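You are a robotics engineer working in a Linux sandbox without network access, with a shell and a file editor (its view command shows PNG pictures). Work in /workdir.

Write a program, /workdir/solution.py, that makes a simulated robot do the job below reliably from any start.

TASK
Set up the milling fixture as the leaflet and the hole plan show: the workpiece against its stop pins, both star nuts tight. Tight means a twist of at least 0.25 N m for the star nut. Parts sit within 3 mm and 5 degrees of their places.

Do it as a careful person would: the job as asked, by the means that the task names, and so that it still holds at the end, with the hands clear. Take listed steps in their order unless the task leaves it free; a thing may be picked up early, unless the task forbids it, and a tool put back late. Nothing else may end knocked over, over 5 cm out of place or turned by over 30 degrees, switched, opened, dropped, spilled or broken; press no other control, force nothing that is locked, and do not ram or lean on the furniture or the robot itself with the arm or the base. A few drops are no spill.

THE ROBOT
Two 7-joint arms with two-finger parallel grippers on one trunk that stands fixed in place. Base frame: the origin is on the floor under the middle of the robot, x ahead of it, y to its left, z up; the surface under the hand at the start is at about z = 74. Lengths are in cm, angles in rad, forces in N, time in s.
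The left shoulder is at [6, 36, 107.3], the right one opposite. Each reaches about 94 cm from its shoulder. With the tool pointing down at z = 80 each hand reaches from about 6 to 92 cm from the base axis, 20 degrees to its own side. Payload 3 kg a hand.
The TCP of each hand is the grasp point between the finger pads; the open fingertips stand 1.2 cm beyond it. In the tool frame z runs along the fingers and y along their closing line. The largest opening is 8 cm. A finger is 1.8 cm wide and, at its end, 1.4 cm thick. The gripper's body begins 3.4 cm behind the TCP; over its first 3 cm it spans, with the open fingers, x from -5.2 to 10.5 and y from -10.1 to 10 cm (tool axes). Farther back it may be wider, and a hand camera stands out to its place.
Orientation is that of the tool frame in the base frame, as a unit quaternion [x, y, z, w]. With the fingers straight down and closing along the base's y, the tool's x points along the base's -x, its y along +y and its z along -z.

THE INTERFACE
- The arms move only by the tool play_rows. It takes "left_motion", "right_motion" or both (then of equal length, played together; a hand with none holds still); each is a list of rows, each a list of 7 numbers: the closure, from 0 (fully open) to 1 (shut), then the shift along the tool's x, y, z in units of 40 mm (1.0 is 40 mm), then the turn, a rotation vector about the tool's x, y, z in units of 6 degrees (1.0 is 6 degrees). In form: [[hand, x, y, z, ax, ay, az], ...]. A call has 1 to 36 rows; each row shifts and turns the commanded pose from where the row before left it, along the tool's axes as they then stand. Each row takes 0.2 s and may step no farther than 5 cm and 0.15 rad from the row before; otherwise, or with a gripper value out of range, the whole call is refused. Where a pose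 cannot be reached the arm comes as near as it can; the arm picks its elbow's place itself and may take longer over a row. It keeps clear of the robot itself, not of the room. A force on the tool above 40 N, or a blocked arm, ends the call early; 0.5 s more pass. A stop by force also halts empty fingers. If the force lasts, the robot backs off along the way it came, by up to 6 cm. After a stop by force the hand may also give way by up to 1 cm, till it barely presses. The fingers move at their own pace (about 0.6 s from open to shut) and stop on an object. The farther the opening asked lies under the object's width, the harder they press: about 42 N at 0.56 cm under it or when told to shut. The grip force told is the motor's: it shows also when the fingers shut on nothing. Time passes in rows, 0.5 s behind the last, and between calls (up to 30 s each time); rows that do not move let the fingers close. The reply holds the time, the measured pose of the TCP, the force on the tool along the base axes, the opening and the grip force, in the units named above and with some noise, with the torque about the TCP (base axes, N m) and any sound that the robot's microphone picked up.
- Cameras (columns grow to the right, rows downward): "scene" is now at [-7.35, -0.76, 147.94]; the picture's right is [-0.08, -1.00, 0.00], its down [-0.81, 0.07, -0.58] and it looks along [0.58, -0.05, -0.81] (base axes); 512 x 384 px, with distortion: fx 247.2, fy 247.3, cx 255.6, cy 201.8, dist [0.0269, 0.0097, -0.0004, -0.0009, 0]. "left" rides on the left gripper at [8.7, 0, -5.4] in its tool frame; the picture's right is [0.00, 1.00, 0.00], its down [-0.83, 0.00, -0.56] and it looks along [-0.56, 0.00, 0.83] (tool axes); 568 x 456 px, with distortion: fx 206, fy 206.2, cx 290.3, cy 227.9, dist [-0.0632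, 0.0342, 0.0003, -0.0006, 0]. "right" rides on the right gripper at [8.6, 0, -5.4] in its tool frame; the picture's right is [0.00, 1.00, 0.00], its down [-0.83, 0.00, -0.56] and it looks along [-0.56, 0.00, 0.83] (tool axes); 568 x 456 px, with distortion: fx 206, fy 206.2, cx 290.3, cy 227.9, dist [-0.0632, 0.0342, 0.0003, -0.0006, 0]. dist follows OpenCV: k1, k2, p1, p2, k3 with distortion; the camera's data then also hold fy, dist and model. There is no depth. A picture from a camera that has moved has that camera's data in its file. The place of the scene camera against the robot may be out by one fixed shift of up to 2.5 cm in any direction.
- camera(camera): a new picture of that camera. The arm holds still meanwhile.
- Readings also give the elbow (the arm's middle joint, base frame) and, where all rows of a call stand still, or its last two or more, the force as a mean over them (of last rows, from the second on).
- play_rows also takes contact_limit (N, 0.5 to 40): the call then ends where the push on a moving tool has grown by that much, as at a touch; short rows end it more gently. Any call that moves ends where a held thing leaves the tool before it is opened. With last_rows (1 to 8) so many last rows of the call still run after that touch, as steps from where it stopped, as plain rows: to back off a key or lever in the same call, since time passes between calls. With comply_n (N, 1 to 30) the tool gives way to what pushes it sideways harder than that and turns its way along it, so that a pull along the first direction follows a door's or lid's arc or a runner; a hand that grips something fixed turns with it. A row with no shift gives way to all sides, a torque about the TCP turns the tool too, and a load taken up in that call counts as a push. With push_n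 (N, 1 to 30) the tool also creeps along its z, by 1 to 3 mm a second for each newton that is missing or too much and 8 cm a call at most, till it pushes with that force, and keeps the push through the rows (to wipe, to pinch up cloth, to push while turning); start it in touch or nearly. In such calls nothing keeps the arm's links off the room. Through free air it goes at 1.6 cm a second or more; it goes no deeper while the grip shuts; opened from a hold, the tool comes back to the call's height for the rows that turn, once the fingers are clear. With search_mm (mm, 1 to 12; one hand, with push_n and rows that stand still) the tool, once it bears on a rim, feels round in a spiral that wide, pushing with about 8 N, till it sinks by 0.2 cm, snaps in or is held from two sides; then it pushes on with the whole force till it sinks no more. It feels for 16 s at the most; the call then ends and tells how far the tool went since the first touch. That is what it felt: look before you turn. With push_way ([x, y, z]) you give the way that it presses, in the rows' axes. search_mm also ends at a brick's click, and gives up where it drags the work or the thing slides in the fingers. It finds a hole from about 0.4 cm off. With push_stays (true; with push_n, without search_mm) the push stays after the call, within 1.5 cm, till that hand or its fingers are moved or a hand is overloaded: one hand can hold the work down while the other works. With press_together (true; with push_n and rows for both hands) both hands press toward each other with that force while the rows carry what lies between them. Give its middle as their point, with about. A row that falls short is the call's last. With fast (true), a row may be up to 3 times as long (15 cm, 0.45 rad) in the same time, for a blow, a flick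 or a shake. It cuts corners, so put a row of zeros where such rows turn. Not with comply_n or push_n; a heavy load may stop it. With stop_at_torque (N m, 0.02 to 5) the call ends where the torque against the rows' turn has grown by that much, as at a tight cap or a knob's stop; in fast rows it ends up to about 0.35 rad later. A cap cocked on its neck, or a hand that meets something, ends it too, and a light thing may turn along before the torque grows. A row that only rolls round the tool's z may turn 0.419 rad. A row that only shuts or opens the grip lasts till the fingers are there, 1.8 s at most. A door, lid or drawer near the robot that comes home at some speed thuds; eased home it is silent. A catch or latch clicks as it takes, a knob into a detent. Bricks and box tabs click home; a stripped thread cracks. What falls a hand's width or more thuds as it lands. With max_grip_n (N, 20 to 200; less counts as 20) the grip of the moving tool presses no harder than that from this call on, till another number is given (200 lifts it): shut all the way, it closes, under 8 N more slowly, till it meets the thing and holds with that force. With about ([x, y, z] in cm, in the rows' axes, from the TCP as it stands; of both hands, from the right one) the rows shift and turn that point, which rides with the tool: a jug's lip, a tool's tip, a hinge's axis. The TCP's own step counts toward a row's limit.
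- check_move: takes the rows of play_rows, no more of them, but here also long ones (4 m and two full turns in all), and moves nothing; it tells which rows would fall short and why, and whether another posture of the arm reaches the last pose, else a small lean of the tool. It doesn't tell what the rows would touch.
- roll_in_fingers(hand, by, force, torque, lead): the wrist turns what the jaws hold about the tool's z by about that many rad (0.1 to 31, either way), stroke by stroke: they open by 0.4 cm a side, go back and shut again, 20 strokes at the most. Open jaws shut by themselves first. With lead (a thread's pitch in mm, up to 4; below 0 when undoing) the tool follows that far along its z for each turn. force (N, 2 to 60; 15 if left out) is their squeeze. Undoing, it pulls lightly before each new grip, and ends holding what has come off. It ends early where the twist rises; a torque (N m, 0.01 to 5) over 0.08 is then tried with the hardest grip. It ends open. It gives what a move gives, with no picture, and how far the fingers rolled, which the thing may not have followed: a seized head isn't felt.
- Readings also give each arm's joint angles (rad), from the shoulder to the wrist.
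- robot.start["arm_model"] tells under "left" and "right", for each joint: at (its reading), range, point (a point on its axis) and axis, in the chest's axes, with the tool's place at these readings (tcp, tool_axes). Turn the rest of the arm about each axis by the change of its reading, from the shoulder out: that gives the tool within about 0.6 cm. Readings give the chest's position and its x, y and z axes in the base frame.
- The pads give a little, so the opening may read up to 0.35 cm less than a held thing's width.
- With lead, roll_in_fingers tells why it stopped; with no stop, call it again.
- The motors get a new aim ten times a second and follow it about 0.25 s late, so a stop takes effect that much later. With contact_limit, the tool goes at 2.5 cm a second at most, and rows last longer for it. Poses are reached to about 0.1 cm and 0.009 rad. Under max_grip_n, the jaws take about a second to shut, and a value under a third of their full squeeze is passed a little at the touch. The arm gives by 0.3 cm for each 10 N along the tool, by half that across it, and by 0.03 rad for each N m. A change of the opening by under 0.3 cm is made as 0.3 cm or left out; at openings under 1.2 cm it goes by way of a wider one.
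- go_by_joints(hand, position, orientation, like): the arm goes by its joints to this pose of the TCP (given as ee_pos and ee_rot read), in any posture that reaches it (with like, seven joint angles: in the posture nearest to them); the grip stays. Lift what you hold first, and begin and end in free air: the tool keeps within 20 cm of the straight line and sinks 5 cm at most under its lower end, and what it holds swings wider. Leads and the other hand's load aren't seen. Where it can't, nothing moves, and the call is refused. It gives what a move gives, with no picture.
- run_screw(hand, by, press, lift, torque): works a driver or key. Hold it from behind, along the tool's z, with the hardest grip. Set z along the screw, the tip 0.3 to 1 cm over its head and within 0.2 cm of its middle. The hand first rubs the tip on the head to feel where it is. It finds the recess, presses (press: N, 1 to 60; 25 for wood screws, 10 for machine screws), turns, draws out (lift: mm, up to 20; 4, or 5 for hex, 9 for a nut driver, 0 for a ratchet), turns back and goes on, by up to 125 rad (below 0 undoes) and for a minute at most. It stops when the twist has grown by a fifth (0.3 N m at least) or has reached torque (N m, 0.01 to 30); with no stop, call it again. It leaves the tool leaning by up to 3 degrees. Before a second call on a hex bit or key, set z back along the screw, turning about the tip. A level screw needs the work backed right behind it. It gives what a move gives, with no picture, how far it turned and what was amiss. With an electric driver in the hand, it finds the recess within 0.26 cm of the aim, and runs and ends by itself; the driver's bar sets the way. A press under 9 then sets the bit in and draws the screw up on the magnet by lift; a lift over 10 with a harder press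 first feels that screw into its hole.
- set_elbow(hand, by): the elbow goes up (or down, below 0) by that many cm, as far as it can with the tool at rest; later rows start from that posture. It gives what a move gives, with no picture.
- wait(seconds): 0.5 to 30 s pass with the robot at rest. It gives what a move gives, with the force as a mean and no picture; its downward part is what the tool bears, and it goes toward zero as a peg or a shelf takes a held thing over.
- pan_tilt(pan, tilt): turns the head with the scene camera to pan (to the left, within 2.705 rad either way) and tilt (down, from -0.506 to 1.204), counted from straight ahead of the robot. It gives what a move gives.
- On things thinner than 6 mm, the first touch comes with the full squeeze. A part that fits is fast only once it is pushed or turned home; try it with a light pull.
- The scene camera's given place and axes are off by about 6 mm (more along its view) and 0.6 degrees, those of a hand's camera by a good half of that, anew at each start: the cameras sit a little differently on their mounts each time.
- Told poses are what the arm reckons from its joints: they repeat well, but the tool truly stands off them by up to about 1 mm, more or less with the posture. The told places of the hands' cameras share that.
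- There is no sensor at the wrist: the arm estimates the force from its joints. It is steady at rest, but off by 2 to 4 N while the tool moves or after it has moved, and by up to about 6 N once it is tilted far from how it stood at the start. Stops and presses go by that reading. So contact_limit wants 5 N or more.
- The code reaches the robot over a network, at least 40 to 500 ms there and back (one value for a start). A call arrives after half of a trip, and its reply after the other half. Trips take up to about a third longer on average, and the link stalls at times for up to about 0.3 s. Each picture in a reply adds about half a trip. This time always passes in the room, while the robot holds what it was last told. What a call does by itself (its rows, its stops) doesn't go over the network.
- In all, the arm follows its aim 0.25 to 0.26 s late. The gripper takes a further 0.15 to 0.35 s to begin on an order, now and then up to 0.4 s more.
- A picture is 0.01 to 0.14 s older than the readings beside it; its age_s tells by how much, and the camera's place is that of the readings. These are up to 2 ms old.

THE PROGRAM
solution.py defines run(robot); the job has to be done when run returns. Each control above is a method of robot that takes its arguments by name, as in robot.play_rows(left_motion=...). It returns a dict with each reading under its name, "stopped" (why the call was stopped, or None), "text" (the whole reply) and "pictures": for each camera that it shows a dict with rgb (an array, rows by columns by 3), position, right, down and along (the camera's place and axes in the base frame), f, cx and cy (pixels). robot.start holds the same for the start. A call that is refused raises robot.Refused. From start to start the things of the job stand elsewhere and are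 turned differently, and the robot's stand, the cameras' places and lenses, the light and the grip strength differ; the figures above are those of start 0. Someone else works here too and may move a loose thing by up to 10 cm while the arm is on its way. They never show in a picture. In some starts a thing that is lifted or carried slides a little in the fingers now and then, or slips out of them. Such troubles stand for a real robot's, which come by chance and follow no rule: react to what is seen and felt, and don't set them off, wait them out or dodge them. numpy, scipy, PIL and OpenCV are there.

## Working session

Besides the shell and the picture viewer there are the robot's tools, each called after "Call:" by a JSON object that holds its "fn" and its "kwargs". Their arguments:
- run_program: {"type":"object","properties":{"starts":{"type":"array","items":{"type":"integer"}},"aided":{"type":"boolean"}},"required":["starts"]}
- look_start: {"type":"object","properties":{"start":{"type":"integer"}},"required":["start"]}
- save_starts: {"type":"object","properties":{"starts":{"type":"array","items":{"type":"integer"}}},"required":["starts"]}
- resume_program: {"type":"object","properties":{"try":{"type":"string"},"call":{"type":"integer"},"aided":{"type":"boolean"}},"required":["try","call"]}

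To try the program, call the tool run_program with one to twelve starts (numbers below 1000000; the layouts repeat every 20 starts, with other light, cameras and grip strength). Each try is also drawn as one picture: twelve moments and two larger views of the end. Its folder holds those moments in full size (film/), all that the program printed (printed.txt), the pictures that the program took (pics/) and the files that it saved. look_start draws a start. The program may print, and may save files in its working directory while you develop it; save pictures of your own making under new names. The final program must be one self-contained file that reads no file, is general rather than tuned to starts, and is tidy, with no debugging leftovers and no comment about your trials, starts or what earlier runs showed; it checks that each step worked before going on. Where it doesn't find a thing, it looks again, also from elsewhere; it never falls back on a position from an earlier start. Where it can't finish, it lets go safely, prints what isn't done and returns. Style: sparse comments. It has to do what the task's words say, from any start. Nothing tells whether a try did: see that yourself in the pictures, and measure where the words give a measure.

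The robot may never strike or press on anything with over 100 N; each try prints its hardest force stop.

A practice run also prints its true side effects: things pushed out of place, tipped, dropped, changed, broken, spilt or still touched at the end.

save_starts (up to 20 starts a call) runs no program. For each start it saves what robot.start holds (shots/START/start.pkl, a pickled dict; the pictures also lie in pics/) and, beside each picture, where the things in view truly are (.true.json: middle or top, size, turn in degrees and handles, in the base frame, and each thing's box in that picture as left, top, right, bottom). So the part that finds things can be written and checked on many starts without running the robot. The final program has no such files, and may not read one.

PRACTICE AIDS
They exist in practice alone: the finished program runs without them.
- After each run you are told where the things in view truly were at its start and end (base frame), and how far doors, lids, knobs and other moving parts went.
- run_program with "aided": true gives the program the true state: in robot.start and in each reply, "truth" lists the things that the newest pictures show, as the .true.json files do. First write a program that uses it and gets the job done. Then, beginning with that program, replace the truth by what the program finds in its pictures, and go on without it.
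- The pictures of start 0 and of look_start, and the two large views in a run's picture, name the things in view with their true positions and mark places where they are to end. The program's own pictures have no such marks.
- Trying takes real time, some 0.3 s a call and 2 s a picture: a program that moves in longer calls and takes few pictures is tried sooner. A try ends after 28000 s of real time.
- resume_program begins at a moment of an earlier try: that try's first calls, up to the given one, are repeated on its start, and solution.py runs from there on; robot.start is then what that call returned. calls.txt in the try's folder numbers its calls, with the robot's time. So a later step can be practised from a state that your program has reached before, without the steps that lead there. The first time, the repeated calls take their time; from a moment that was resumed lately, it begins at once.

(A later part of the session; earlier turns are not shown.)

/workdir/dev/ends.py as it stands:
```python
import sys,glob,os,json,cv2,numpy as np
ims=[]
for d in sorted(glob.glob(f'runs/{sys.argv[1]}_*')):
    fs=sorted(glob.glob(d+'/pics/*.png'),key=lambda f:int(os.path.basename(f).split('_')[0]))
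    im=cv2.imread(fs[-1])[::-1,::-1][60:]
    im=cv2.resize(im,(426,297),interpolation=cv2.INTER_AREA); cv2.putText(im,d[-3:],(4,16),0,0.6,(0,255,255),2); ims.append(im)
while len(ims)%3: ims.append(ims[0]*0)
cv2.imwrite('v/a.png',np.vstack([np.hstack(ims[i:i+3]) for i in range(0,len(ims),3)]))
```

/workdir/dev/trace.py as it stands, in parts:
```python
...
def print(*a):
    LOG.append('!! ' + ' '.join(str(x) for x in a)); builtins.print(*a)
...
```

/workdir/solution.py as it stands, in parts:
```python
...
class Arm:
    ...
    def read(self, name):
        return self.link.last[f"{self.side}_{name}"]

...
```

View /workdir/v/a.png

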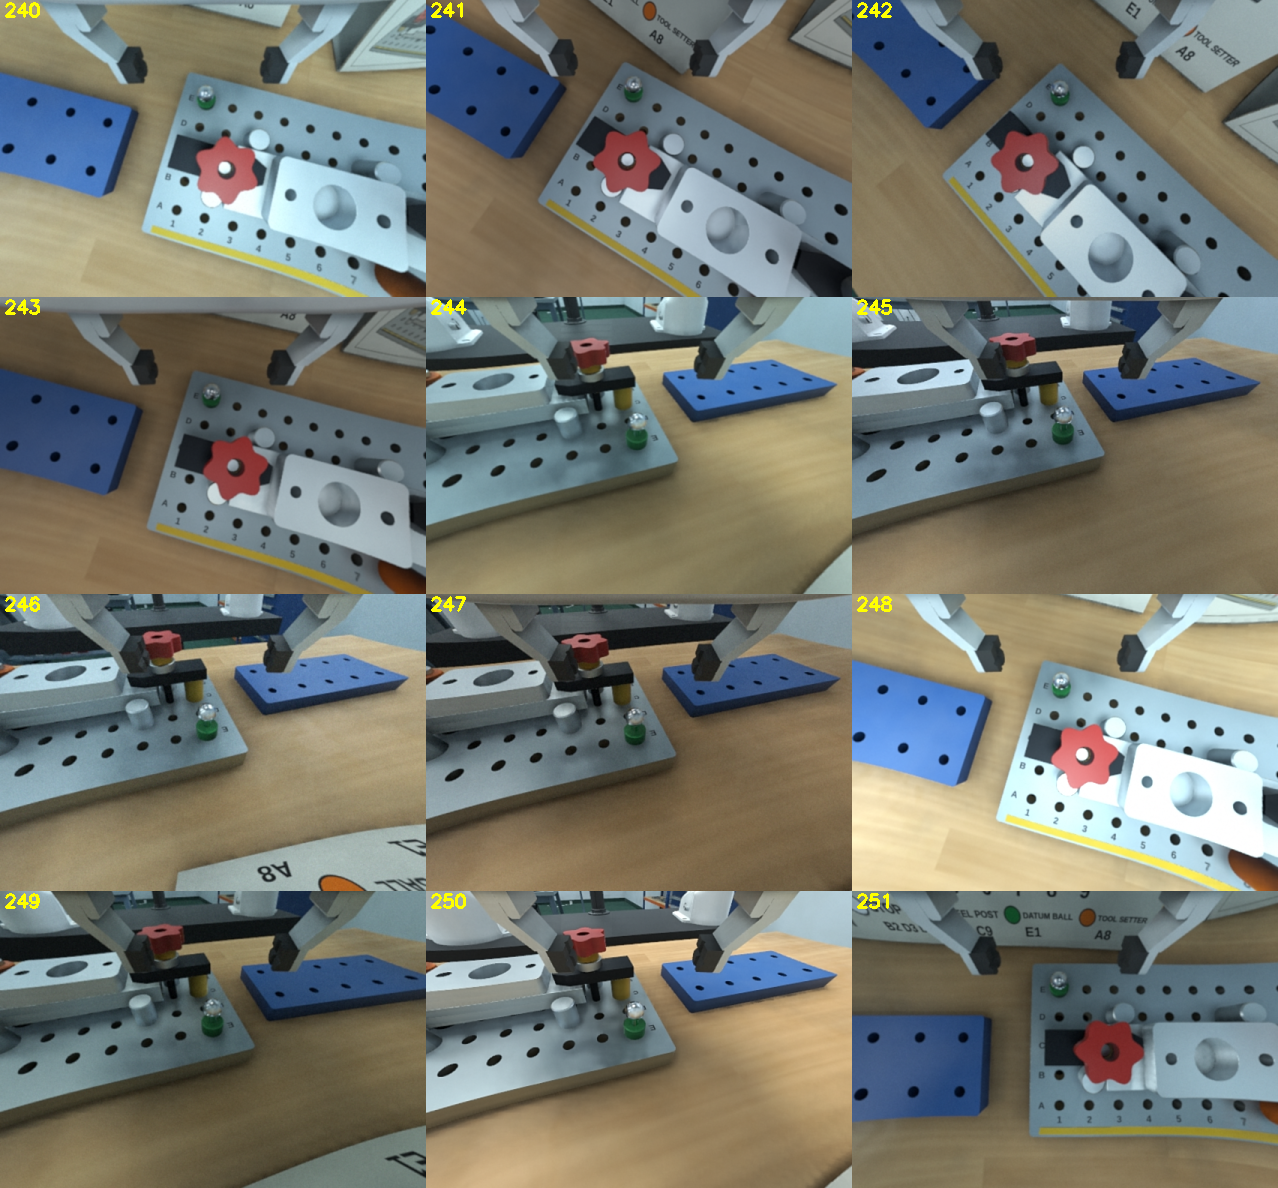

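Call:
{"fn": "run_program", "kwargs": {"starts": [252,253,254,255,256,257,258,259,263,268,274,279]}}

```text
start 252: the program ran to its end; ended at 937 s after 419 calls; force stops 0; side effects: none; picture: runs/034_start252/film.png
truly, at the start (base frame, cm): rest pad middle [64.3, 23.4, 75.3], turned -113.0 degrees; rest pad middle [43.4, 37.7, 75.3], turned 86.0 degrees; rest pad middle [62.8, 19.3, 75.3], turned 43.0 degrees; stop pin middle [41.6, 31.0, 75.9], turned 172.0 degrees; stop pin middle [57.4, 30.1, 76.4], turned 174.0 degrees; stop pin middle [55.2, 19.8, 75.9], turned 138.0 degrees; heel post middle [41.1, 9.9, 76.3], turned -108.0 degrees; heel post middle [43.8, 42.3, 76.3], turned 123.0 degrees; datum ball middle [67.1, 44.0, 76.5], turned -159.0 degrees; tool setter middle [64.5, 37.1, 76.7], turned 25.0 degrees; aluminium workpiece middle [41.2, -37.9, 75.7], turned 83.0 degrees; strap clamp middle [40.5, -13.4, 74.6], turned 61.0 degrees; thick washer middle [66.9, -35.2, 74.4], turned -96.0 degrees; strap clamp middle [54.2, -26.7, 74.6], turned 115.0 degrees; thick washer middle [39.1, -5.3, 74.4], turned -95.0 degrees; star nut middle [53.0, -45.9, 75.1], turned 133.0 degrees
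truly, at the end (base frame, cm): rest pad middle [52.5, 0.0, 76.0], turned -128.0 degrees; rest pad middle [55.5, -6.0, 76.0], turned -140.0 degrees; stop pin middle [58.5, -6.0, 76.7], turned -145.0 degrees; stop pin middle [52.4, 9.1, 76.6], turned 131.0 degrees; stop pin middle [58.5, 6.1, 76.6], turned 135.0 degrees; heel post middle [55.5, 12.0, 77.0], turned -108.0 degrees; heel post middle [55.5, -11.9, 77.0], turned 33.0 degrees; datum ball middle [61.5, 12.0, 77.2], turned 51.0 degrees; tool setter middle [49.5, -9.0, 77.4], turned -125.0 degrees; aluminium workpiece middle [54.7, 0.1, 79.1], turned 90.0 degrees; strap clamp middle [55.4, 9.3, 79.8], turned 90.0 degrees; thick washer middle [55.5, -8.9, 80.8], turned -95.0 degrees; strap clamp middle [55.4, -9.3, 79.8], turned -89.0 degrees; thick washer middle [55.4, 9.0, 80.8], turned -95.0 degrees; star nut middle [55.5, 9.0, 82.3], turned 164.0 degrees; star nut middle [55.5, -9.0, 82.3], turned -92.0 degrees

start 253: the program ran to its end; ended at 979 s after 426 calls; force stops 0; side effects: none; picture: runs/034_start253/film.png
truly, at the start (base frame, cm): rest pad middle [58.2, 24.9, 75.3], turned -3.0 degrees; rest pad middle [32.5, 50.6, 75.3], turned -99.0 degrees; rest pad middle [32.1, 3.9, 75.3], turned 109.0 degrees; stop pin middle [36.0, 39.4, 75.9], turned 36.0 degrees; stop pin middle [37.8, 21.9, 75.9], turned -3.0 degrees; stop pin middle [60.0, 36.1, 75.9], turned 178.0 degrees; heel post middle [57.1, 45.3, 76.3], turned 47.0 degrees; heel post middle [38.7, 48.4, 76.3], turned 84.0 degrees; datum ball middle [52.3, 52.2, 76.5], turned -39.0 degrees; tool setter middle [60.9, 29.3, 76.7], turned 140.0 degrees; aluminium workpiece middle [34.8, -20.0, 75.7], turned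 -91.0 degrees; strap clamp middle [54.1, -19.0, 74.6], turned -1.0 degrees; thick washer middle [35.1, -5.2, 74.4], turned -76.0 degrees; strap clamp middle [43.9, -23.3, 74.6], turned 166.0 degrees; thick washer middle [40.2, -31.7, 74.4], turned -149.0 degrees; star nut middle [53.5, -31.7, 75.1], turned 84.0 degrees
truly, at the end (base frame, cm): rest pad middle [50.5, -1.0, 76.0], turned 22.0 degrees; stop pin middle [53.5, -1.0, 76.6], turned 63.0 degrees; stop pin middle [53.5, 11.0, 76.6], turned -16.0 degrees; stop pin middle [47.5, 14.0, 76.6], turned 117.0 degrees; heel post middle [50.5, 17.0, 77.0], turned 47.0 degrees; heel post middle [50.5, -7.0, 77.0], turned 85.0 degrees; datum ball middle [56.5, 17.0, 77.2], turned -101.0 degrees; tool setter middle [44.5, -4.0, 77.4], turned -10.0 degrees; aluminium workpiece middle [49.7, 5.1, 79.1], turned -90.0 degrees; strap clamp middle [50.5, 14.3, 79.8], turned 89.0 degrees; thick washer middle [50.5, 14.0, 80.8], turned -77.0 degrees; strap clamp middle [50.5, -4.2, 79.8], turned -90.0 degrees; thick washer middle [50.5, -4.0, 80.8], turned -149.0 degrees; star nut middle [50.5, 14.0, 82.3], turned 120.0 degrees; star nut middle [50.5, -4.0, 82.3], turned -73.0 degrees; pin stand middle [48.5, 37.0, 75.0], turned -90.0 degrees

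start 254: the program ran to its end; ended at 1115 s after 508 calls; force stops 0; side effects: none; picture: runs/034_start254/film.png
truly, at the start (base frame, cm): rest pad middle [77.6, 12.8, 75.3], turned 175.0 degrees; rest pad middle [79.7, 35.8, 75.3], turned -95.0 degrees; rest pad middle [56.7, -9.7, 75.3], turned -97.0 degrees; stop pin middle [65.7, 21.8, 76.4], turned -90.0 degrees; stop pin middle [65.7, 12.2, 76.4], turned -90.0 degrees; stop pin middle [76.0, 19.1, 75.9], turned 108.0 degrees; heel post middle [53.0, 28.3, 76.3], turned -60.0 degrees; heel post middle [53.5, 11.4, 76.3], turned 82.0 degrees; datum ball middle [76.4, 6.4, 76.5], turned -21.0 degrees; tool setter middle [57.4, 22.0, 76.7], turned 161.0 degrees; aluminium workpiece middle [62.4, -50.1, 75.7], turned -97.0 degrees; strap clamp middle [61.4, -37.7, 74.6], turned -4.0 degrees; thick washer middle [55.2, -55.2, 74.4], turned 129.0 degrees; strap clamp middle [80.4, -57.3, 74.6], turned 80.0 degrees; thick washer middle [80.0, -46.8, 74.4], turned 22.0 degrees; star nut middle [72.9, -48.1, 75.1], turned -11.0 degrees
truly, at the end (base frame, cm): rest pad middle [67.5, -15.0, 76.0], turned -155.0 degrees; stop pin middle [67.5, -6.0, 76.6], turned -153.0 degrees; heel post middle [70.5, -27.0, 77.0], turned -60.0 degrees; heel post middle [70.5, -3.0, 77.0], turned 81.0 degrees; datum ball middle [76.5, -3.0, 77.2], turned 144.0 degrees; tool setter middle [64.5, -24.0, 77.4], turned 161.0 degrees; aluminium workpiece middle [69.7, -14.9, 79.1], turned -90.0 degrees; strap clamp middle [70.6, -24.3, 79.8], turned -90.0 degrees; thick washer middle [70.5, -6.0, 80.8], turned 132.0 degrees; strap clamp middle [70.6, -5.8, 79.8], turned 89.0 degrees; thick washer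 middle [70.6, -24.0, 80.8], turned 22.0 degrees; star nut middle [70.5, -6.0, 82.3], turned 6.0 degrees; star nut middle [70.5, -24.0, 82.3], turned 73.0 degrees
the strap clamp slipped out; trying again

start 255: the program ran to its end; ended at 1054 s after 434 calls; force stops 0; side effects: none; picture: runs/034_start255/film.png
truly, at the start (base frame, cm): rest pad middle [43.8, 16.8, 75.3], turned -23.0 degrees; rest pad middle [43.7, 27.5, 75.3], turned 111.0 degrees; rest pad middle [36.4, 28.1, 75.3], turned -50.0 degrees; stop pin middle [35.9, 32.1, 75.9], turned 88.0 degrees; stop pin middle [50.7, 27.2, 76.4], turned -90.0 degrees; stop pin middle [62.5, 34.8, 75.9], turned -131.0 degrees; heel post middle [36.8, 12.4, 76.3], turned -55.0 degrees; heel post middle [66.0, 25.3, 76.3], turned 63.0 degrees; datum ball middle [42.2, 32.9, 76.5], turned -11.0 degrees; tool setter middle [61.0, 23.3, 76.7], turned 103.0 degrees; aluminium workpiece middle [40.2, -31.4, 75.7], turned -90.0 degrees; strap clamp middle [51.6, -37.5, 74.6], turned 0.0 degrees; thick washer middle [67.8, -33.0, 74.4], turned -62.0 degrees; strap clamp middle [50.5, -47.8, 74.6], turned 111.0 degrees; thick washer middle [52.0, -22.5, 74.4], turned 113.0 degrees; star nut middle [64.2, -24.0, 75.1], turned 9.0 degrees
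truly, at the end (base frame, cm): rest pad middle [52.5, 0.0, 76.0], turned 111.0 degrees; rest pad middle [55.5, -6.0, 76.0], turned 85.0 degrees; stop pin middle [58.5, -6.0, 76.7], turned 117.0 degrees; stop pin middle [58.5, 6.0, 76.6], turned -99.0 degrees; stop pin middle [52.5, 9.0, 76.6], turned -172.0 degrees; heel post middle [55.5, 12.0, 77.0], turned -55.0 degrees; heel post middle [55.5, -12.0, 77.0], turned -27.0 degrees; datum ball middle [61.5, 12.0, 77.2], turned -60.0 degrees; tool setter middle [49.5, -9.0, 77.4], turned -48.0 degrees; aluminium workpiece middle [54.7, 0.1, 79.1], turned -90.0 degrees; strap clamp middle [55.6, 9.3, 79.8], turned 90.0 degrees; thick washer middle [55.5, 9.1, 80.8], turned -63.0 degrees; strap clamp middle [55.5, -9.3, 79.8], turned -91.0 degrees; thick washer middle [55.6, -8.9, 80.8], turned 112.0 degrees; star nut middle [55.5, 9.0, 82.3], turned 43.0 degrees; star nut middle [55.5, -9.0, 82.3], turned 133.0 degrees

start 256: the program ran to its end; ended at 944 s after 433 calls; force stops 1, the hardest at 40 N; side effects: none; picture: runs/034_start256/film.png
truly, at the start (base frame, cm): rest pad middle [40.1, 11.1, 75.3], turned -71.0 degrees; rest pad middle [36.4, 15.1, 75.3], turned 130.0 degrees; rest pad middle [42.6, -19.1, 75.3], turned -113.0 degrees; stop pin middle [42.0, 22.8, 75.9], turned 65.0 degrees; stop pin middle [44.3, 14.1, 75.9], turned 98.0 degrees; stop pin middle [65.2, 26.8, 75.9], turned -87.0 degrees; heel post middle [61.3, 17.2, 76.3], turned -90.0 degrees; heel post middle [64.6, 11.4, 76.3], turned -101.0 degrees; datum ball middle [62.1, 22.2, 76.5], turned -144.0 degrees; tool setter middle [41.7, -1.7, 76.7], turned -84.0 degrees; aluminium workpiece middle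 [44.3, -38.4, 75.7], turned 147.0 degrees; strap clamp middle [50.1, -52.2, 74.6], turned -180.0 degrees; thick washer middle [39.1, -7.0, 74.4], turned -143.0 degrees; strap clamp middle [71.5, -62.0, 74.6], turned -33.0 degrees; thick washer middle [65.8, -29.2, 74.4], turned -134.0 degrees; star nut middle [61.9, -45.0, 75.1], turned -130.0 degrees
truly, at the end (base frame, cm): rest pad middle [52.5, -10.0, 76.0], turned -11.0 degrees; rest pad middle [55.5, -16.0, 76.0], turned -52.0 degrees; stop pin middle [58.5, -4.0, 76.6], turned 63.0 degrees; stop pin middle [52.5, -0.9, 76.6], turned -127.0 degrees; stop pin middle [58.5, -16.0, 76.6], turned -85.0 degrees; heel post middle [55.5, -21.9, 77.0], turned -90.0 degrees; heel post middle [55.5, 2.0, 77.0], turned -147.0 degrees; datum ball middle [61.5, 2.1, 77.2], turned 21.0 degrees; tool setter middle [49.5, -19.0, 77.4], turned 66.0 degrees; aluminium workpiece middle [54.7, -9.9, 79.1], turned -90.0 degrees; strap clamp middle [55.5, -19.3, 79.8], turned -89.0 degrees; thick washer middle [55.6, -19.0, 80.8], turned -144.0 degrees; strap clamp middle [55.6, -0.7, 79.8], turned 89.0 degrees; thick washer middle [55.5, -0.9, 80.8], turned -134.0 degrees; star nut middle [55.5, -1.0, 82.3], turned -106.0 degrees; star nut middle [55.5, -19.0, 82.3], turned -81.0 degrees

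start 257: the program ran to its end; ended at 971 s after 428 calls; force stops 0; side effects: none; picture: runs/034_start257/film.png
truly, at the start (base frame, cm): rest pad middle [66.3, 45.8, 75.3], turned 95.0 degrees; rest pad middle [65.7, 21.7, 75.3], turned -77.0 degrees; rest pad middle [43.2, 27.7, 75.3], turned 152.0 degrees; stop pin middle [45.2, 43.3, 75.9], turned -83.0 degrees; stop pin middle [45.3, 36.6, 75.9], turned -11.0 degrees; stop pin middle [66.8, 28.6, 75.9], turned -23.0 degrees; heel post middle [38.2, 8.3, 76.3], turned -160.0 degrees; heel post middle [37.1, 13.1, 76.3], turned 66.0 degrees; datum ball middle [43.3, 12.6, 76.5], turned 102.0 degrees; tool setter middle [37.8, 32.2, 76.7], turned 51.0 degrees; aluminium workpiece middle [41.4, -31.6, 75.7], turned -111.0 degrees; strap clamp middle [40.8, -7.6, 74.6], turned -37.0 degrees; thick washer middle [60.4, -44.9, 74.4], turned -85.0 degrees; strap clamp middle [60.3, -22.7, 74.6], turned 84.0 degrees; thick washer middle [59.4, -40.5, 74.4], turned -82.0 degrees; star nut middle [52.8, -28.8, 75.1], turned -30.0 degrees
truly, at the end (base frame, cm): rest pad middle [52.5, 0.0, 76.0], turned 80.0 degrees; rest pad middle [55.5, -5.9, 76.0], turned 118.0 degrees; stop pin middle [58.5, 6.0, 76.6], turned -81.0 degrees; stop pin middle [58.5, -6.0, 76.7], turned 20.0 degrees; stop pin middle [52.5, 9.1, 76.6], turned -54.0 degrees; heel post middle [55.5, 12.0, 77.0], turned -160.0 degrees; heel post middle [55.5, -12.0, 77.0], turned 21.0 degrees; datum ball middle [61.5, 12.1, 77.2], turned 102.0 degrees; tool setter middle [49.5, -9.0, 77.4], turned -99.0 degrees; aluminium workpiece middle [54.7, 0.1, 79.1], turned -90.0 degrees; strap clamp middle [55.5, -9.3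, 79.8], turned -91.0 degrees; thick washer middle [55.4, 9.0, 80.8], turned -85.0 degrees; strap clamp middle [55.4, 9.3, 79.8], turned 89.0 degrees; thick washer middle [55.5, -8.9, 80.8], turned -82.0 degrees; star nut middle [55.5, 9.0, 82.3], turned 0.0 degrees; star nut middle [55.5, -9.0, 82.3], turned -14.0 degrees

start 258: the program ran to its end; ended at 1068 s after 442 calls; force stops 0; side effects: none; picture: runs/034_start258/film.png
truly, at the start (base frame, cm): rest pad middle [50.1, 38.8, 75.3], turned -134.0 degrees; rest pad middle [66.5, 19.1, 75.3], turned -134.0 degrees; rest pad middle [44.6, 10.1, 75.3], turned -12.0 degrees; stop pin middle [45.2, 33.4, 75.9], turned 21.0 degrees; stop pin middle [49.0, 22.9, 75.9], turned -134.0 degrees; stop pin middle [67.4, 29.3, 75.9], turned -93.0 degrees; heel post middle [45.4, 5.6, 76.3], turned 161.0 degrees; heel post middle [42.6, -1.1, 76.3], turned -126.0 degrees; datum ball middle [72.5, 20.4, 76.5], turned -176.0 degrees; tool setter middle [45.1, 18.1, 76.7], turned -107.0 degrees; aluminium workpiece middle [53.9, -35.4, 75.7], turned -92.0 degrees; strap clamp middle [73.4, -20.0, 74.6], turned 93.0 degrees; thick washer middle [66.2, -40.6, 74.4], turned -73.0 degrees; strap clamp middle [64.8, -29.5, 74.6], turned 104.0 degrees; thick washer middle [46.1, -32.3, 74.4], turned -100.0 degrees; star nut middle [74.0, -37.4, 75.1], turned 122.0 degrees
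truly, at the end (base frame, cm): rest pad middle [57.5, -4.9, 76.0], turned -12.0 degrees; stop pin middle [63.5, 1.1, 76.7], turned 7.0 degrees; stop pin middle [63.5, -10.9, 76.6], turned -135.0 degrees; stop pin middle [57.5, 4.1, 76.6], turned -94.0 degrees; heel post middle [60.5, -17.0, 77.0], turned 158.0 degrees; heel post middle [60.5, 7.1, 77.0], turned -125.0 degrees; datum ball middle [66.5, 7.1, 77.2], turned -11.0 degrees; tool setter middle [54.5, -13.9, 77.4], turned -17.0 degrees; aluminium workpiece middle [59.7, -4.9, 79.1], turned -90.0 degrees; strap clamp middle [60.5, -14.2, 79.8], turned -90.0 degrees; thick washer middle [60.4, 4.0, 80.8], turned -74.0 degrees; strap clamp middle [60.4, 4.3, 79.8], turned 90.0 degrees; thick washer middle [60.5, -13.9, 80.8], turned -102.0 degrees; star nut middle [60.5, -14.0, 82.3], turned 149.0 degrees; star nut middle [60.5, 4.0, 82.3], turned -47.0 degrees

start 259: the program ran to its end; ended at 1236 s after 641 calls; force stops 0; side effects: none; picture: runs/034_start259/film.png
truly, at the start (base frame, cm): rest pad middle [33.3, -7.6, 75.3], turned -71.0 degrees; rest pad middle [27.4, -7.8, 75.3], turned 44.0 degrees; rest pad middle [30.3, 1.7, 75.3], turned 53.0 degrees; stop pin middle [37.3, 34.2, 75.9], turned -179.0 degrees; stop pin middle [41.1, 10.5, 76.4], turned -96.0 degrees; stop pin middle [55.3, 23.5, 75.9], turned -21.0 degrees; heel post middle [34.7, 16.2, 76.3], turned -148.0 degrees; heel post middle [48.5, 31.4, 76.3], turned 24.0 degrees; datum ball middle [32.0, 25.5, 76.5], turned -99.0 degrees; tool setter middle [25.8, -21.4, 76.7], turned 46.0 degrees; aluminium workpiece middle [33.7, -51.6, 75.7], turned 87.0 degrees; strap clamp middle [56.0, -54.6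, 74.6], turned 18.0 degrees; thick washer middle [58.6, -15.7, 74.4], turned 23.0 degrees; thick washer middle [32.3, -24.9, 74.4], turned 84.0 degrees; star nut middle [44.6, -51.7, 75.1], turned 80.0 degrees; star nut middle [42.5, -63.8, 75.1], turned -10.0 degrees
truly, at the end (base frame, cm): rest pad middle [42.5, -15.0, 76.0], turned -27.0 degrees; rest pad middle [45.5, -21.0, 76.0], turned 59.0 degrees; stop pin middle [48.5, -21.0, 76.7], turned -170.0 degrees; stop pin middle [42.5, -6.0, 76.6], turned -154.0 degrees; stop pin middle [48.5, -9.0, 76.6], turned -45.0 degrees; heel post middle [45.5, -3.0, 77.0], turned -148.0 degrees; heel post middle [45.5, -27.0, 77.0], turned 39.0 degrees; datum ball middle [51.5, -3.0, 77.2], turned 46.0 degrees; tool setter middle [39.5, -24.0, 77.4], turned -55.0 degrees; aluminium workpiece middle [44.7, -15.0, 79.1], turned 90.0 degrees; strap clamp middle [45.4, -5.7, 79.8], turned 90.0 degrees; thick washer middle [45.5, -6.1, 80.8], turned 24.0 degrees; strap clamp middle [45.4, -24.3, 79.8], turned -89.0 degrees; thick washer middle [45.5, -24.0, 80.8], turned 85.0 degrees; star nut middle [45.5, -24.0, 82.3], turned 86.0 degrees; star nut middle [45.5, -6.0, 82.3], turned 12.0 degrees
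the star nut slipped out; trying again
the tool setter slipped out; trying again
the tool setter is not where it was; trying again
the datum ball slipped out; trying again
the plate's holes are not seen in their places; trying again

start 263: the program ran to its end; ended at 974 s after 470 calls; force stops 0; side effects: none; picture: runs/034_start263/film.png
truly, at the start (base frame, cm): rest pad middle [64.5, 34.4, 75.3], turned 12.0 degrees; rest pad middle [37.3, 15.8, 75.3], turned 56.0 degrees; rest pad middle [38.7, 29.4, 75.3], turned 147.0 degrees; stop pin middle [61.8, 40.1, 75.9], turned 27.0 degrees; stop pin middle [50.7, 27.2, 76.4], turned -90.0 degrees; stop pin middle [67.8, 20.2, 75.9], turned 24.0 degrees; heel post middle [37.2, 42.4, 76.3], turned -15.0 degrees; heel post middle [37.0, 10.8, 76.3], turned 110.0 degrees; datum ball middle [45.0, 35.1, 76.5], turned -92.0 degrees; tool setter middle [63.5, 21.0, 75.3], turned -90.0 degrees; aluminium workpiece middle [44.8, -27.6, 75.7], turned 122.0 degrees; strap clamp middle [66.9, -23.8, 74.6], turned -87.0 degrees; thick washer middle [41.3, 5.2, 74.4], turned 143.0 degrees; strap clamp middle [58.4, -40.2, 74.6], turned -69.0 degrees; thick washer middle [51.9, -40.4, 74.4], turned -68.0 degrees; star nut middle [55.8, -23.7, 75.1], turned -144.0 degrees
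truly, at the end (base frame, cm): rest pad middle [52.5, 0.0, 76.0], turned 12.0 degrees; rest pad middle [55.5, -6.0, 76.0], turned 41.0 degrees; stop pin middle [52.5, 9.0, 76.7], turned 27.0 degrees; stop pin middle [58.5, 6.0, 76.6], turned -105.0 degrees; stop pin middle [58.5, -6.0, 76.7], turned 54.0 degrees; heel post middle [55.5, -12.0, 77.0], turned -90.0 degrees; datum ball middle [61.5, 12.0, 77.2], turned -77.0 degrees; tool setter middle [49.5, -9.0, 77.4], turned -180.0 degrees; aluminium workpiece middle [54.7, 0.1, 79.1], turned -90.0 degrees; strap clamp middle [55.6, -9.3, 79.8], turned -90.0 degrees; thick washer middle [55.5, -9.1, 80.8], turned 142.0 degrees; strap clamp middle [55.5, 9.2, 79.8], turned 90.0 degrees; star nut middle [55.5, 9.0, 82.3], turned -118.0 degrees; star nut middle [55.5, -9.0, 82.3], turned 101.0 degrees
the star nut is not where it was; trying again

start 268: the program ran to its end; ended at 1480 s after 744 calls; force stops 0; side effects: none; picture: runs/034_start268/film.png
truly, at the start (base frame, cm): rest pad middle [52.7, 39.9, 75.3], turned -24.0 degrees; rest pad middle [62.7, 15.8, 75.3], turned -64.0 degrees; rest pad middle [30.2, 15.3, 75.3], turned -11.0 degrees; stop pin middle [27.8, 37.3, 75.9], turned 170.0 degrees; stop pin middle [28.2, 22.3, 75.9], turned 174.0 degrees; stop pin middle [52.7, 32.7, 75.0], turned 90.0 degrees; heel post middle [28.0, 27.6, 76.3], turned 59.0 degrees; heel post middle [55.9, 24.4, 76.3], turned -177.0 degrees; datum ball middle [56.6, 30.4, 76.5], turned -88.0 degrees; tool setter middle [57.3, 35.9, 76.7], turned 139.0 degrees; aluminium workpiece middle [30.7, -32.5, 75.7], turned -119.0 degrees; strap clamp middle [43.8, -20.4, 74.6], turned -139.0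 degrees; thick washer middle [31.7, -20.6, 74.4], turned 14.0 degrees; strap clamp middle [45.9, -55.0, 74.6], turned -106.0 degrees; thick washer middle [27.3, -4.9, 74.4], turned 138.0 degrees; star nut middle [57.8, -36.8, 75.1], turned 96.0 degrees
truly, at the end (base frame, cm): rest pad middle [42.5, 0.0, 76.0], turned -69.0 degrees; rest pad middle [45.5, -6.0, 76.0], turned 160.0 degrees; stop pin middle [48.5, -6.0, 76.6], turned -153.0 degrees; stop pin middle [42.5, 9.0, 76.7], turned 45.0 degrees; stop pin middle [48.5, 6.0, 76.6], turned 45.0 degrees; heel post middle [45.5, 12.0, 77.0], turned 178.0 degrees; heel post middle [45.5, -12.0, 77.0], turned 99.0 degrees; datum ball middle [51.5, 11.9, 77.2], turned -53.0 degrees; tool setter middle [39.5, -9.0, 77.4], turned 147.0 degrees; aluminium workpiece middle [44.7, 0.1, 79.1], turned -90.0 degrees; strap clamp middle [45.5, -9.2, 79.8], turned -90.0 degrees; thick washer middle [45.5, -9.1, 80.8], turned 15.0 degrees; strap clamp middle [45.6, 9.2, 79.8], turned 90.0 degrees; thick washer middle [45.6, 8.9, 80.8], turned 137.0 degrees; star nut middle [45.5, 9.0, 82.3], turned 121.0 degrees; star nut middle [45.5, -9.0, 82.3], turned 57.0 degrees
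the stop pin slipped out; trying again
the stop pin is not where it was; trying again
the left arm did not get through; trying again
the stop pin is not where it was; trying again
the heel post slipped out; trying again
the tool setter slipped out; trying again
the datum ball is not where it was; trying again

start 274: the program ran to its end; ended at 1094 s after 502 calls; force stops 0; side effects: none; picture: runs/034_start274/film.png
truly, at the start (base frame, cm): rest pad middle [77.6, 12.8, 75.3], turned 175.0 degrees; rest pad middle [79.7, 35.8, 75.3], turned -95.0 degrees; rest pad middle [56.7, -9.7, 75.3], turned -97.0 degrees; stop pin middle [65.7, 21.8, 76.4], turned -90.0 degrees; stop pin middle [65.7, 12.2, 76.4], turned -90.0 degrees; stop pin middle [76.0, 19.1, 75.9], turned 108.0 degrees; heel post middle [53.0, 28.3, 76.3], turned -60.0 degrees; heel post middle [53.5, 11.4, 76.3], turned 82.0 degrees; datum ball middle [76.4, 6.4, 76.5], turned -21.0 degrees; tool setter middle [57.4, 22.0, 76.7], turned 161.0 degrees; aluminium workpiece middle [62.4, -50.1, 75.7], turned -97.0 degrees; strap clamp middle [61.4, -37.7, 74.6], turned -4.0 degrees; thick washer middle [55.2, -55.2, 74.4], turned 129.0 degrees; strap clamp middle [80.4, -57.3, 74.6], turned 80.0 degrees; thick washer middle [80.0, -46.8, 74.4], turned 22.0 degrees; star nut middle [72.9, -48.1, 75.1], turned -11.0 degrees
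truly, at the end (base frame, cm): rest pad middle [67.5, -15.0, 76.0], turned -155.0 degrees; stop pin middle [67.5, -6.0, 76.6], turned -153.0 degrees; heel post middle [70.5, -27.0, 77.0], turned -60.0 degrees; heel post middle [70.5, -3.0, 77.0], turned 81.0 degrees; datum ball middle [76.5, -3.0, 77.2], turned 143.0 degrees; tool setter middle [64.5, -24.0, 77.4], turned 145.0 degrees; aluminium workpiece middle [69.7, -15.0, 79.1], turned -90.0 degrees; strap clamp middle [70.5, -5.7, 79.8], turned 89.0 degrees; thick washer middle [70.5, -6.1, 80.8], turned 130.0 degrees; strap clamp middle [70.6, -24.4, 79.8], turned -89.0 degrees; star nut middle [70.5, -6.0, 82.3], turned 14.0 degrees; star nut middle [70.5, -24.0, 82.3], turned 74.0 degrees
the stop pin is not seen in its place; trying again
the star nut is not where it was; trying again

start 279: the program ran to its end; ended at 1256 s after 471 calls; force stops 1, the hardest at 40 N; side effects: none; picture: runs/034_start279/film.png
truly, at the start (base frame, cm): rest pad middle [33.3, -7.7, 75.3], turned -71.0 degrees; rest pad middle [27.4, -7.8, 75.3], turned 44.0 degrees; rest pad middle [30.3, 1.7, 75.3], turned 53.0 degrees; stop pin middle [37.3, 34.1, 75.9], turned -179.0 degrees; stop pin middle [41.1, 10.4, 76.4], turned -96.0 degrees; stop pin middle [55.3, 23.4, 75.9], turned -21.0 degrees; heel post middle [34.7, 16.2, 76.3], turned -148.0 degrees; heel post middle [48.5, 31.4, 76.3], turned 24.0 degrees; datum ball middle [32.0, 25.4, 76.5], turned -99.0 degrees; tool setter middle [25.8, -21.4, 76.7], turned 46.0 degrees; aluminium workpiece middle [33.7, -51.6, 75.7], turned 87.0 degrees; strap clamp middle [56.0, -54.6, 74.6], turned 18.0 degrees; thick washer middle [58.6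, -15.7, 74.4], turned 23.0 degrees; strap clamp middle [25.3, -53.3, 74.6], turned 68.0 degrees; thick washer middle [32.3, -24.9, 74.4], turned 84.0 degrees; star nut middle [44.6, -51.8, 75.1], turned 80.0 degrees
truly, at the end (base frame, cm): rest pad middle [42.5, -15.0, 76.0], turned -11.0 degrees; rest pad middle [45.5, -21.0, 76.0], turned 44.0 degrees; stop pin middle [48.5, -21.0, 76.6], turned -171.0 degrees; stop pin middle [42.5, -6.0, 76.6], turned -153.0 degrees; stop pin middle [48.5, -9.0, 76.6], turned -42.0 degrees; heel post middle [45.5, -3.0, 77.0], turned -148.0 degrees; heel post middle [45.5, -27.0, 77.0], turned 40.0 degrees; datum ball middle [51.5, -3.0, 77.2], turned -129.0 degrees; tool setter middle [39.5, -24.0, 77.4], turned -149.0 degrees; aluminium workpiece middle [44.7, -14.9, 79.1], turned 90.0 degrees; strap clamp middle [45.5, -24.3, 79.8], turned -89.0 degrees; thick washer middle [45.5, -6.1, 80.8], turned 26.0 degrees; strap clamp middle [45.6, -5.8, 79.8], turned 90.0 degrees; thick washer middle [45.5, -24.0, 80.8], turned 85.0 degrees; star nut middle [45.5, -6.0, 82.3], turned 104.0 degrees; star nut middle [45.5, -24.0, 82.3], turned -25.0 degrees
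the washer is not where it was; trying again
```

```bash
cd /workdir && cmp solution.py dev/final_v2.py && echo same; python3 dev/ends.py 034; for d in runs/034_*; do echo -n "$(basename $d) rolls $(grep -c roll_in $d/calls.txt) stopped:$(grep -c Stopped $d/printed.txt); "; done; echo; ls runs/034_start256; awk '{$1="";$2="";$3="";print}' runs/034_start256/calls.txt | cut -c1-90 | sort | uniq -c | sort -rn | head; echo; grep -c "slipped out" runs/03[34]_*/printed.txt | grep -v ":0"
```

```text
same
034_start252 rolls 6 stopped:0; 034_start253 rolls 6 stopped:0; 034_start254 rolls 6 stopped:0; 034_start255 rolls 6 stopped:0; 034_start256 rolls 6 stopped:0; 034_start257 rolls 6 stopped:0; 034_start258 rolls 6 stopped:0; 034_start259 rolls 6 stopped:0; 034_start263 rolls 6 stopped:0; 034_start268 rolls 6 stopped:0; 034_start274 rolls 6 stopped:0; 034_start279 rolls 6 stopped:0; 
calls.txt
film
film.png
pics
printed.txt
solution.py
    305    play_rows
    121    camera
      6    roll_in_fingers
      1    go_by_joints

runs/033_start240/printed.txt:1
runs/033_start241/printed.txt:1
runs/033_start249/printed.txt:1
runs/033_start250/printed.txt:1
runs/034_start254/printed.txt:1
runs/034_start259/printed.txt:3
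runs/034_start268/printed.txt:3
```

View /workdir/v/a.png

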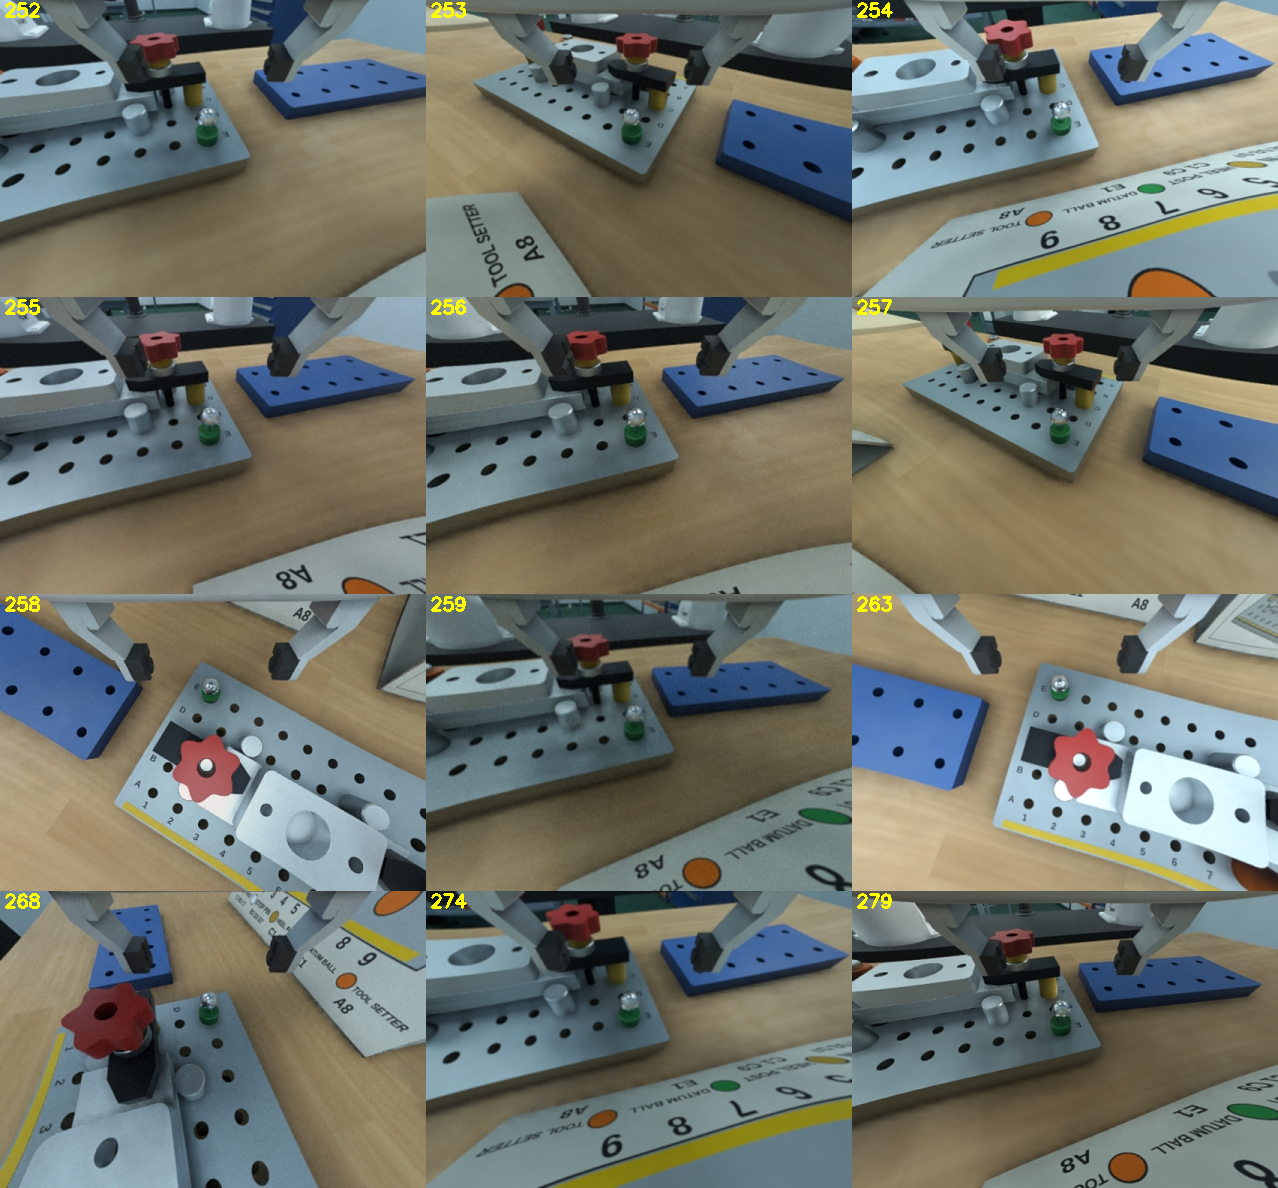

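View /workdir/runs/034_start268/film.png

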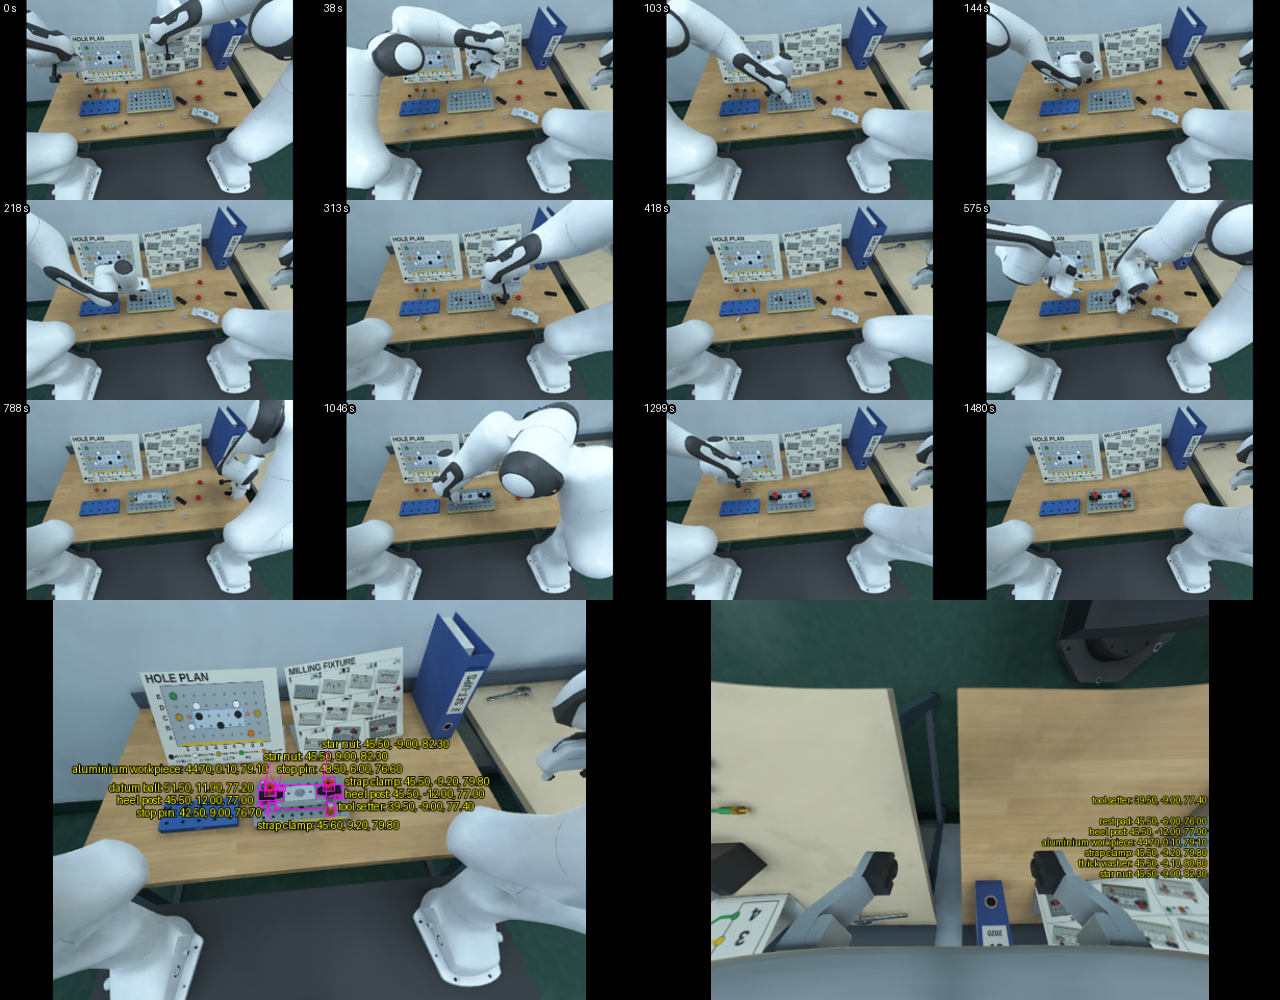

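```bash
cd /workdir && grep -hE "play_rows|roll_in" runs/032_start161/log.txt | grep -vE "force on the tool chang|push_n|roll_in.*fingers rolled" | cut -c1-250 | head; grep -nE "roll_in" runs/032_start161/log.txt | cut -c1-220 | head -8; grep -nE "push_n" runs/032_start161/log.txt | cut -c1-260 | head -8; python3 -c "
import ast;ast.parse(open('solution.py').read());print('ok')"; cmp solution.py dev/final_v2.py && echo final
```

```text
 836.5      play_rows right {contact_limit:7.00} (45.42 -23.99 84.63) (0.00 -0.90 -0.60) w 3.42 stopped in row 5 (right hand): the force on the tool passed 
266: 670.6      roll_in_fingers right {by:25.00 torque:0.45 lead:1.25} (45.52 -5.97 84.03) (0.70 -0.70 0.00) w 5.32  fingers rolled:16.057 strokes:6
281: 787.7      roll_in_fingers right {by:25.00 torque:0.45 lead:1.25} (45.47 -5.89 83.65) (1.50 0.50 0.10) w 5.35  fingers rolled:19.722 strokes:7
282: 813.9      roll_in_fingers right {by:25.00 torque:0.45 lead:1.25} (45.50 -5.98 83.59) (0.50 0.60 -0.20) w 5.24 the twist at the wrist rose to the torque asked for fingers rolled:1.518 strokes:3
298: 903.7      roll_in_fingers right {by:25.00 torque:0.45 lead:1.25} (45.49 -23.93 84.21) (-0.10 -0.10 0.50) w 5.24  fingers rolled:18.326 strokes:7
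299: 968.8      roll_in_fingers right {by:25.00 torque:0.45 lead:1.25} (45.52 -23.98 83.76) (2.10 0.50 -0.40) w 5.24  fingers rolled:15.533 strokes:6
313:1042.6      roll_in_fingers right {by:25.00 torque:0.45 lead:1.25} (45.50 -23.92 83.42) (1.20 -0.50 0.80) w 5.35 the twist at the wrist rose to the torque asked for fingers rolled:5.76 strokes:4
92: 260.6      play_rows left {push_n:8.00 push_way:(-0.00 -0.00 1.00)} (45.52 -20.96 77.61) (-2.90 3.90 9.00) w 1.65 
203: 490.5      play_rows right {push_n:8.00 push_way:(-0.01 0.00 1.00)} (45.32 -5.94 83.50) (-0.30 -1.30 6.10) w 2.77 
204: 495.4      play_rows right {push_n:8.00 search_mm:3.50 push_way:(-0.01 0.00 1.00)} (45.46 -6.05 80.55) (-0.40 -0.20 -0.20) w 2.77 stopped in row 2 (right hand): it sank and bears again, or i the right tool went since the first touch:[0.13, -0.12, -2.95]
343:1096.2      play_rows right {push_n:8.00 push_way:(-0.45 0.00 0.89)} (51.54 -2.81 79.27) (0.30 -0.70 8.80) w 1.90 
344:1099.8      play_rows right {push_n:8.00 search_mm:3.50 push_way:(-0.45 0.00 0.90)} (51.65 -2.89 77.82) (-0.40 -1.30 0.80) w 1.90 stopped in row 2 (right hand): it sank and bears again, or i the right tool went since the first touch:[0.1, -0.07, -1.44]
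ok
final
```

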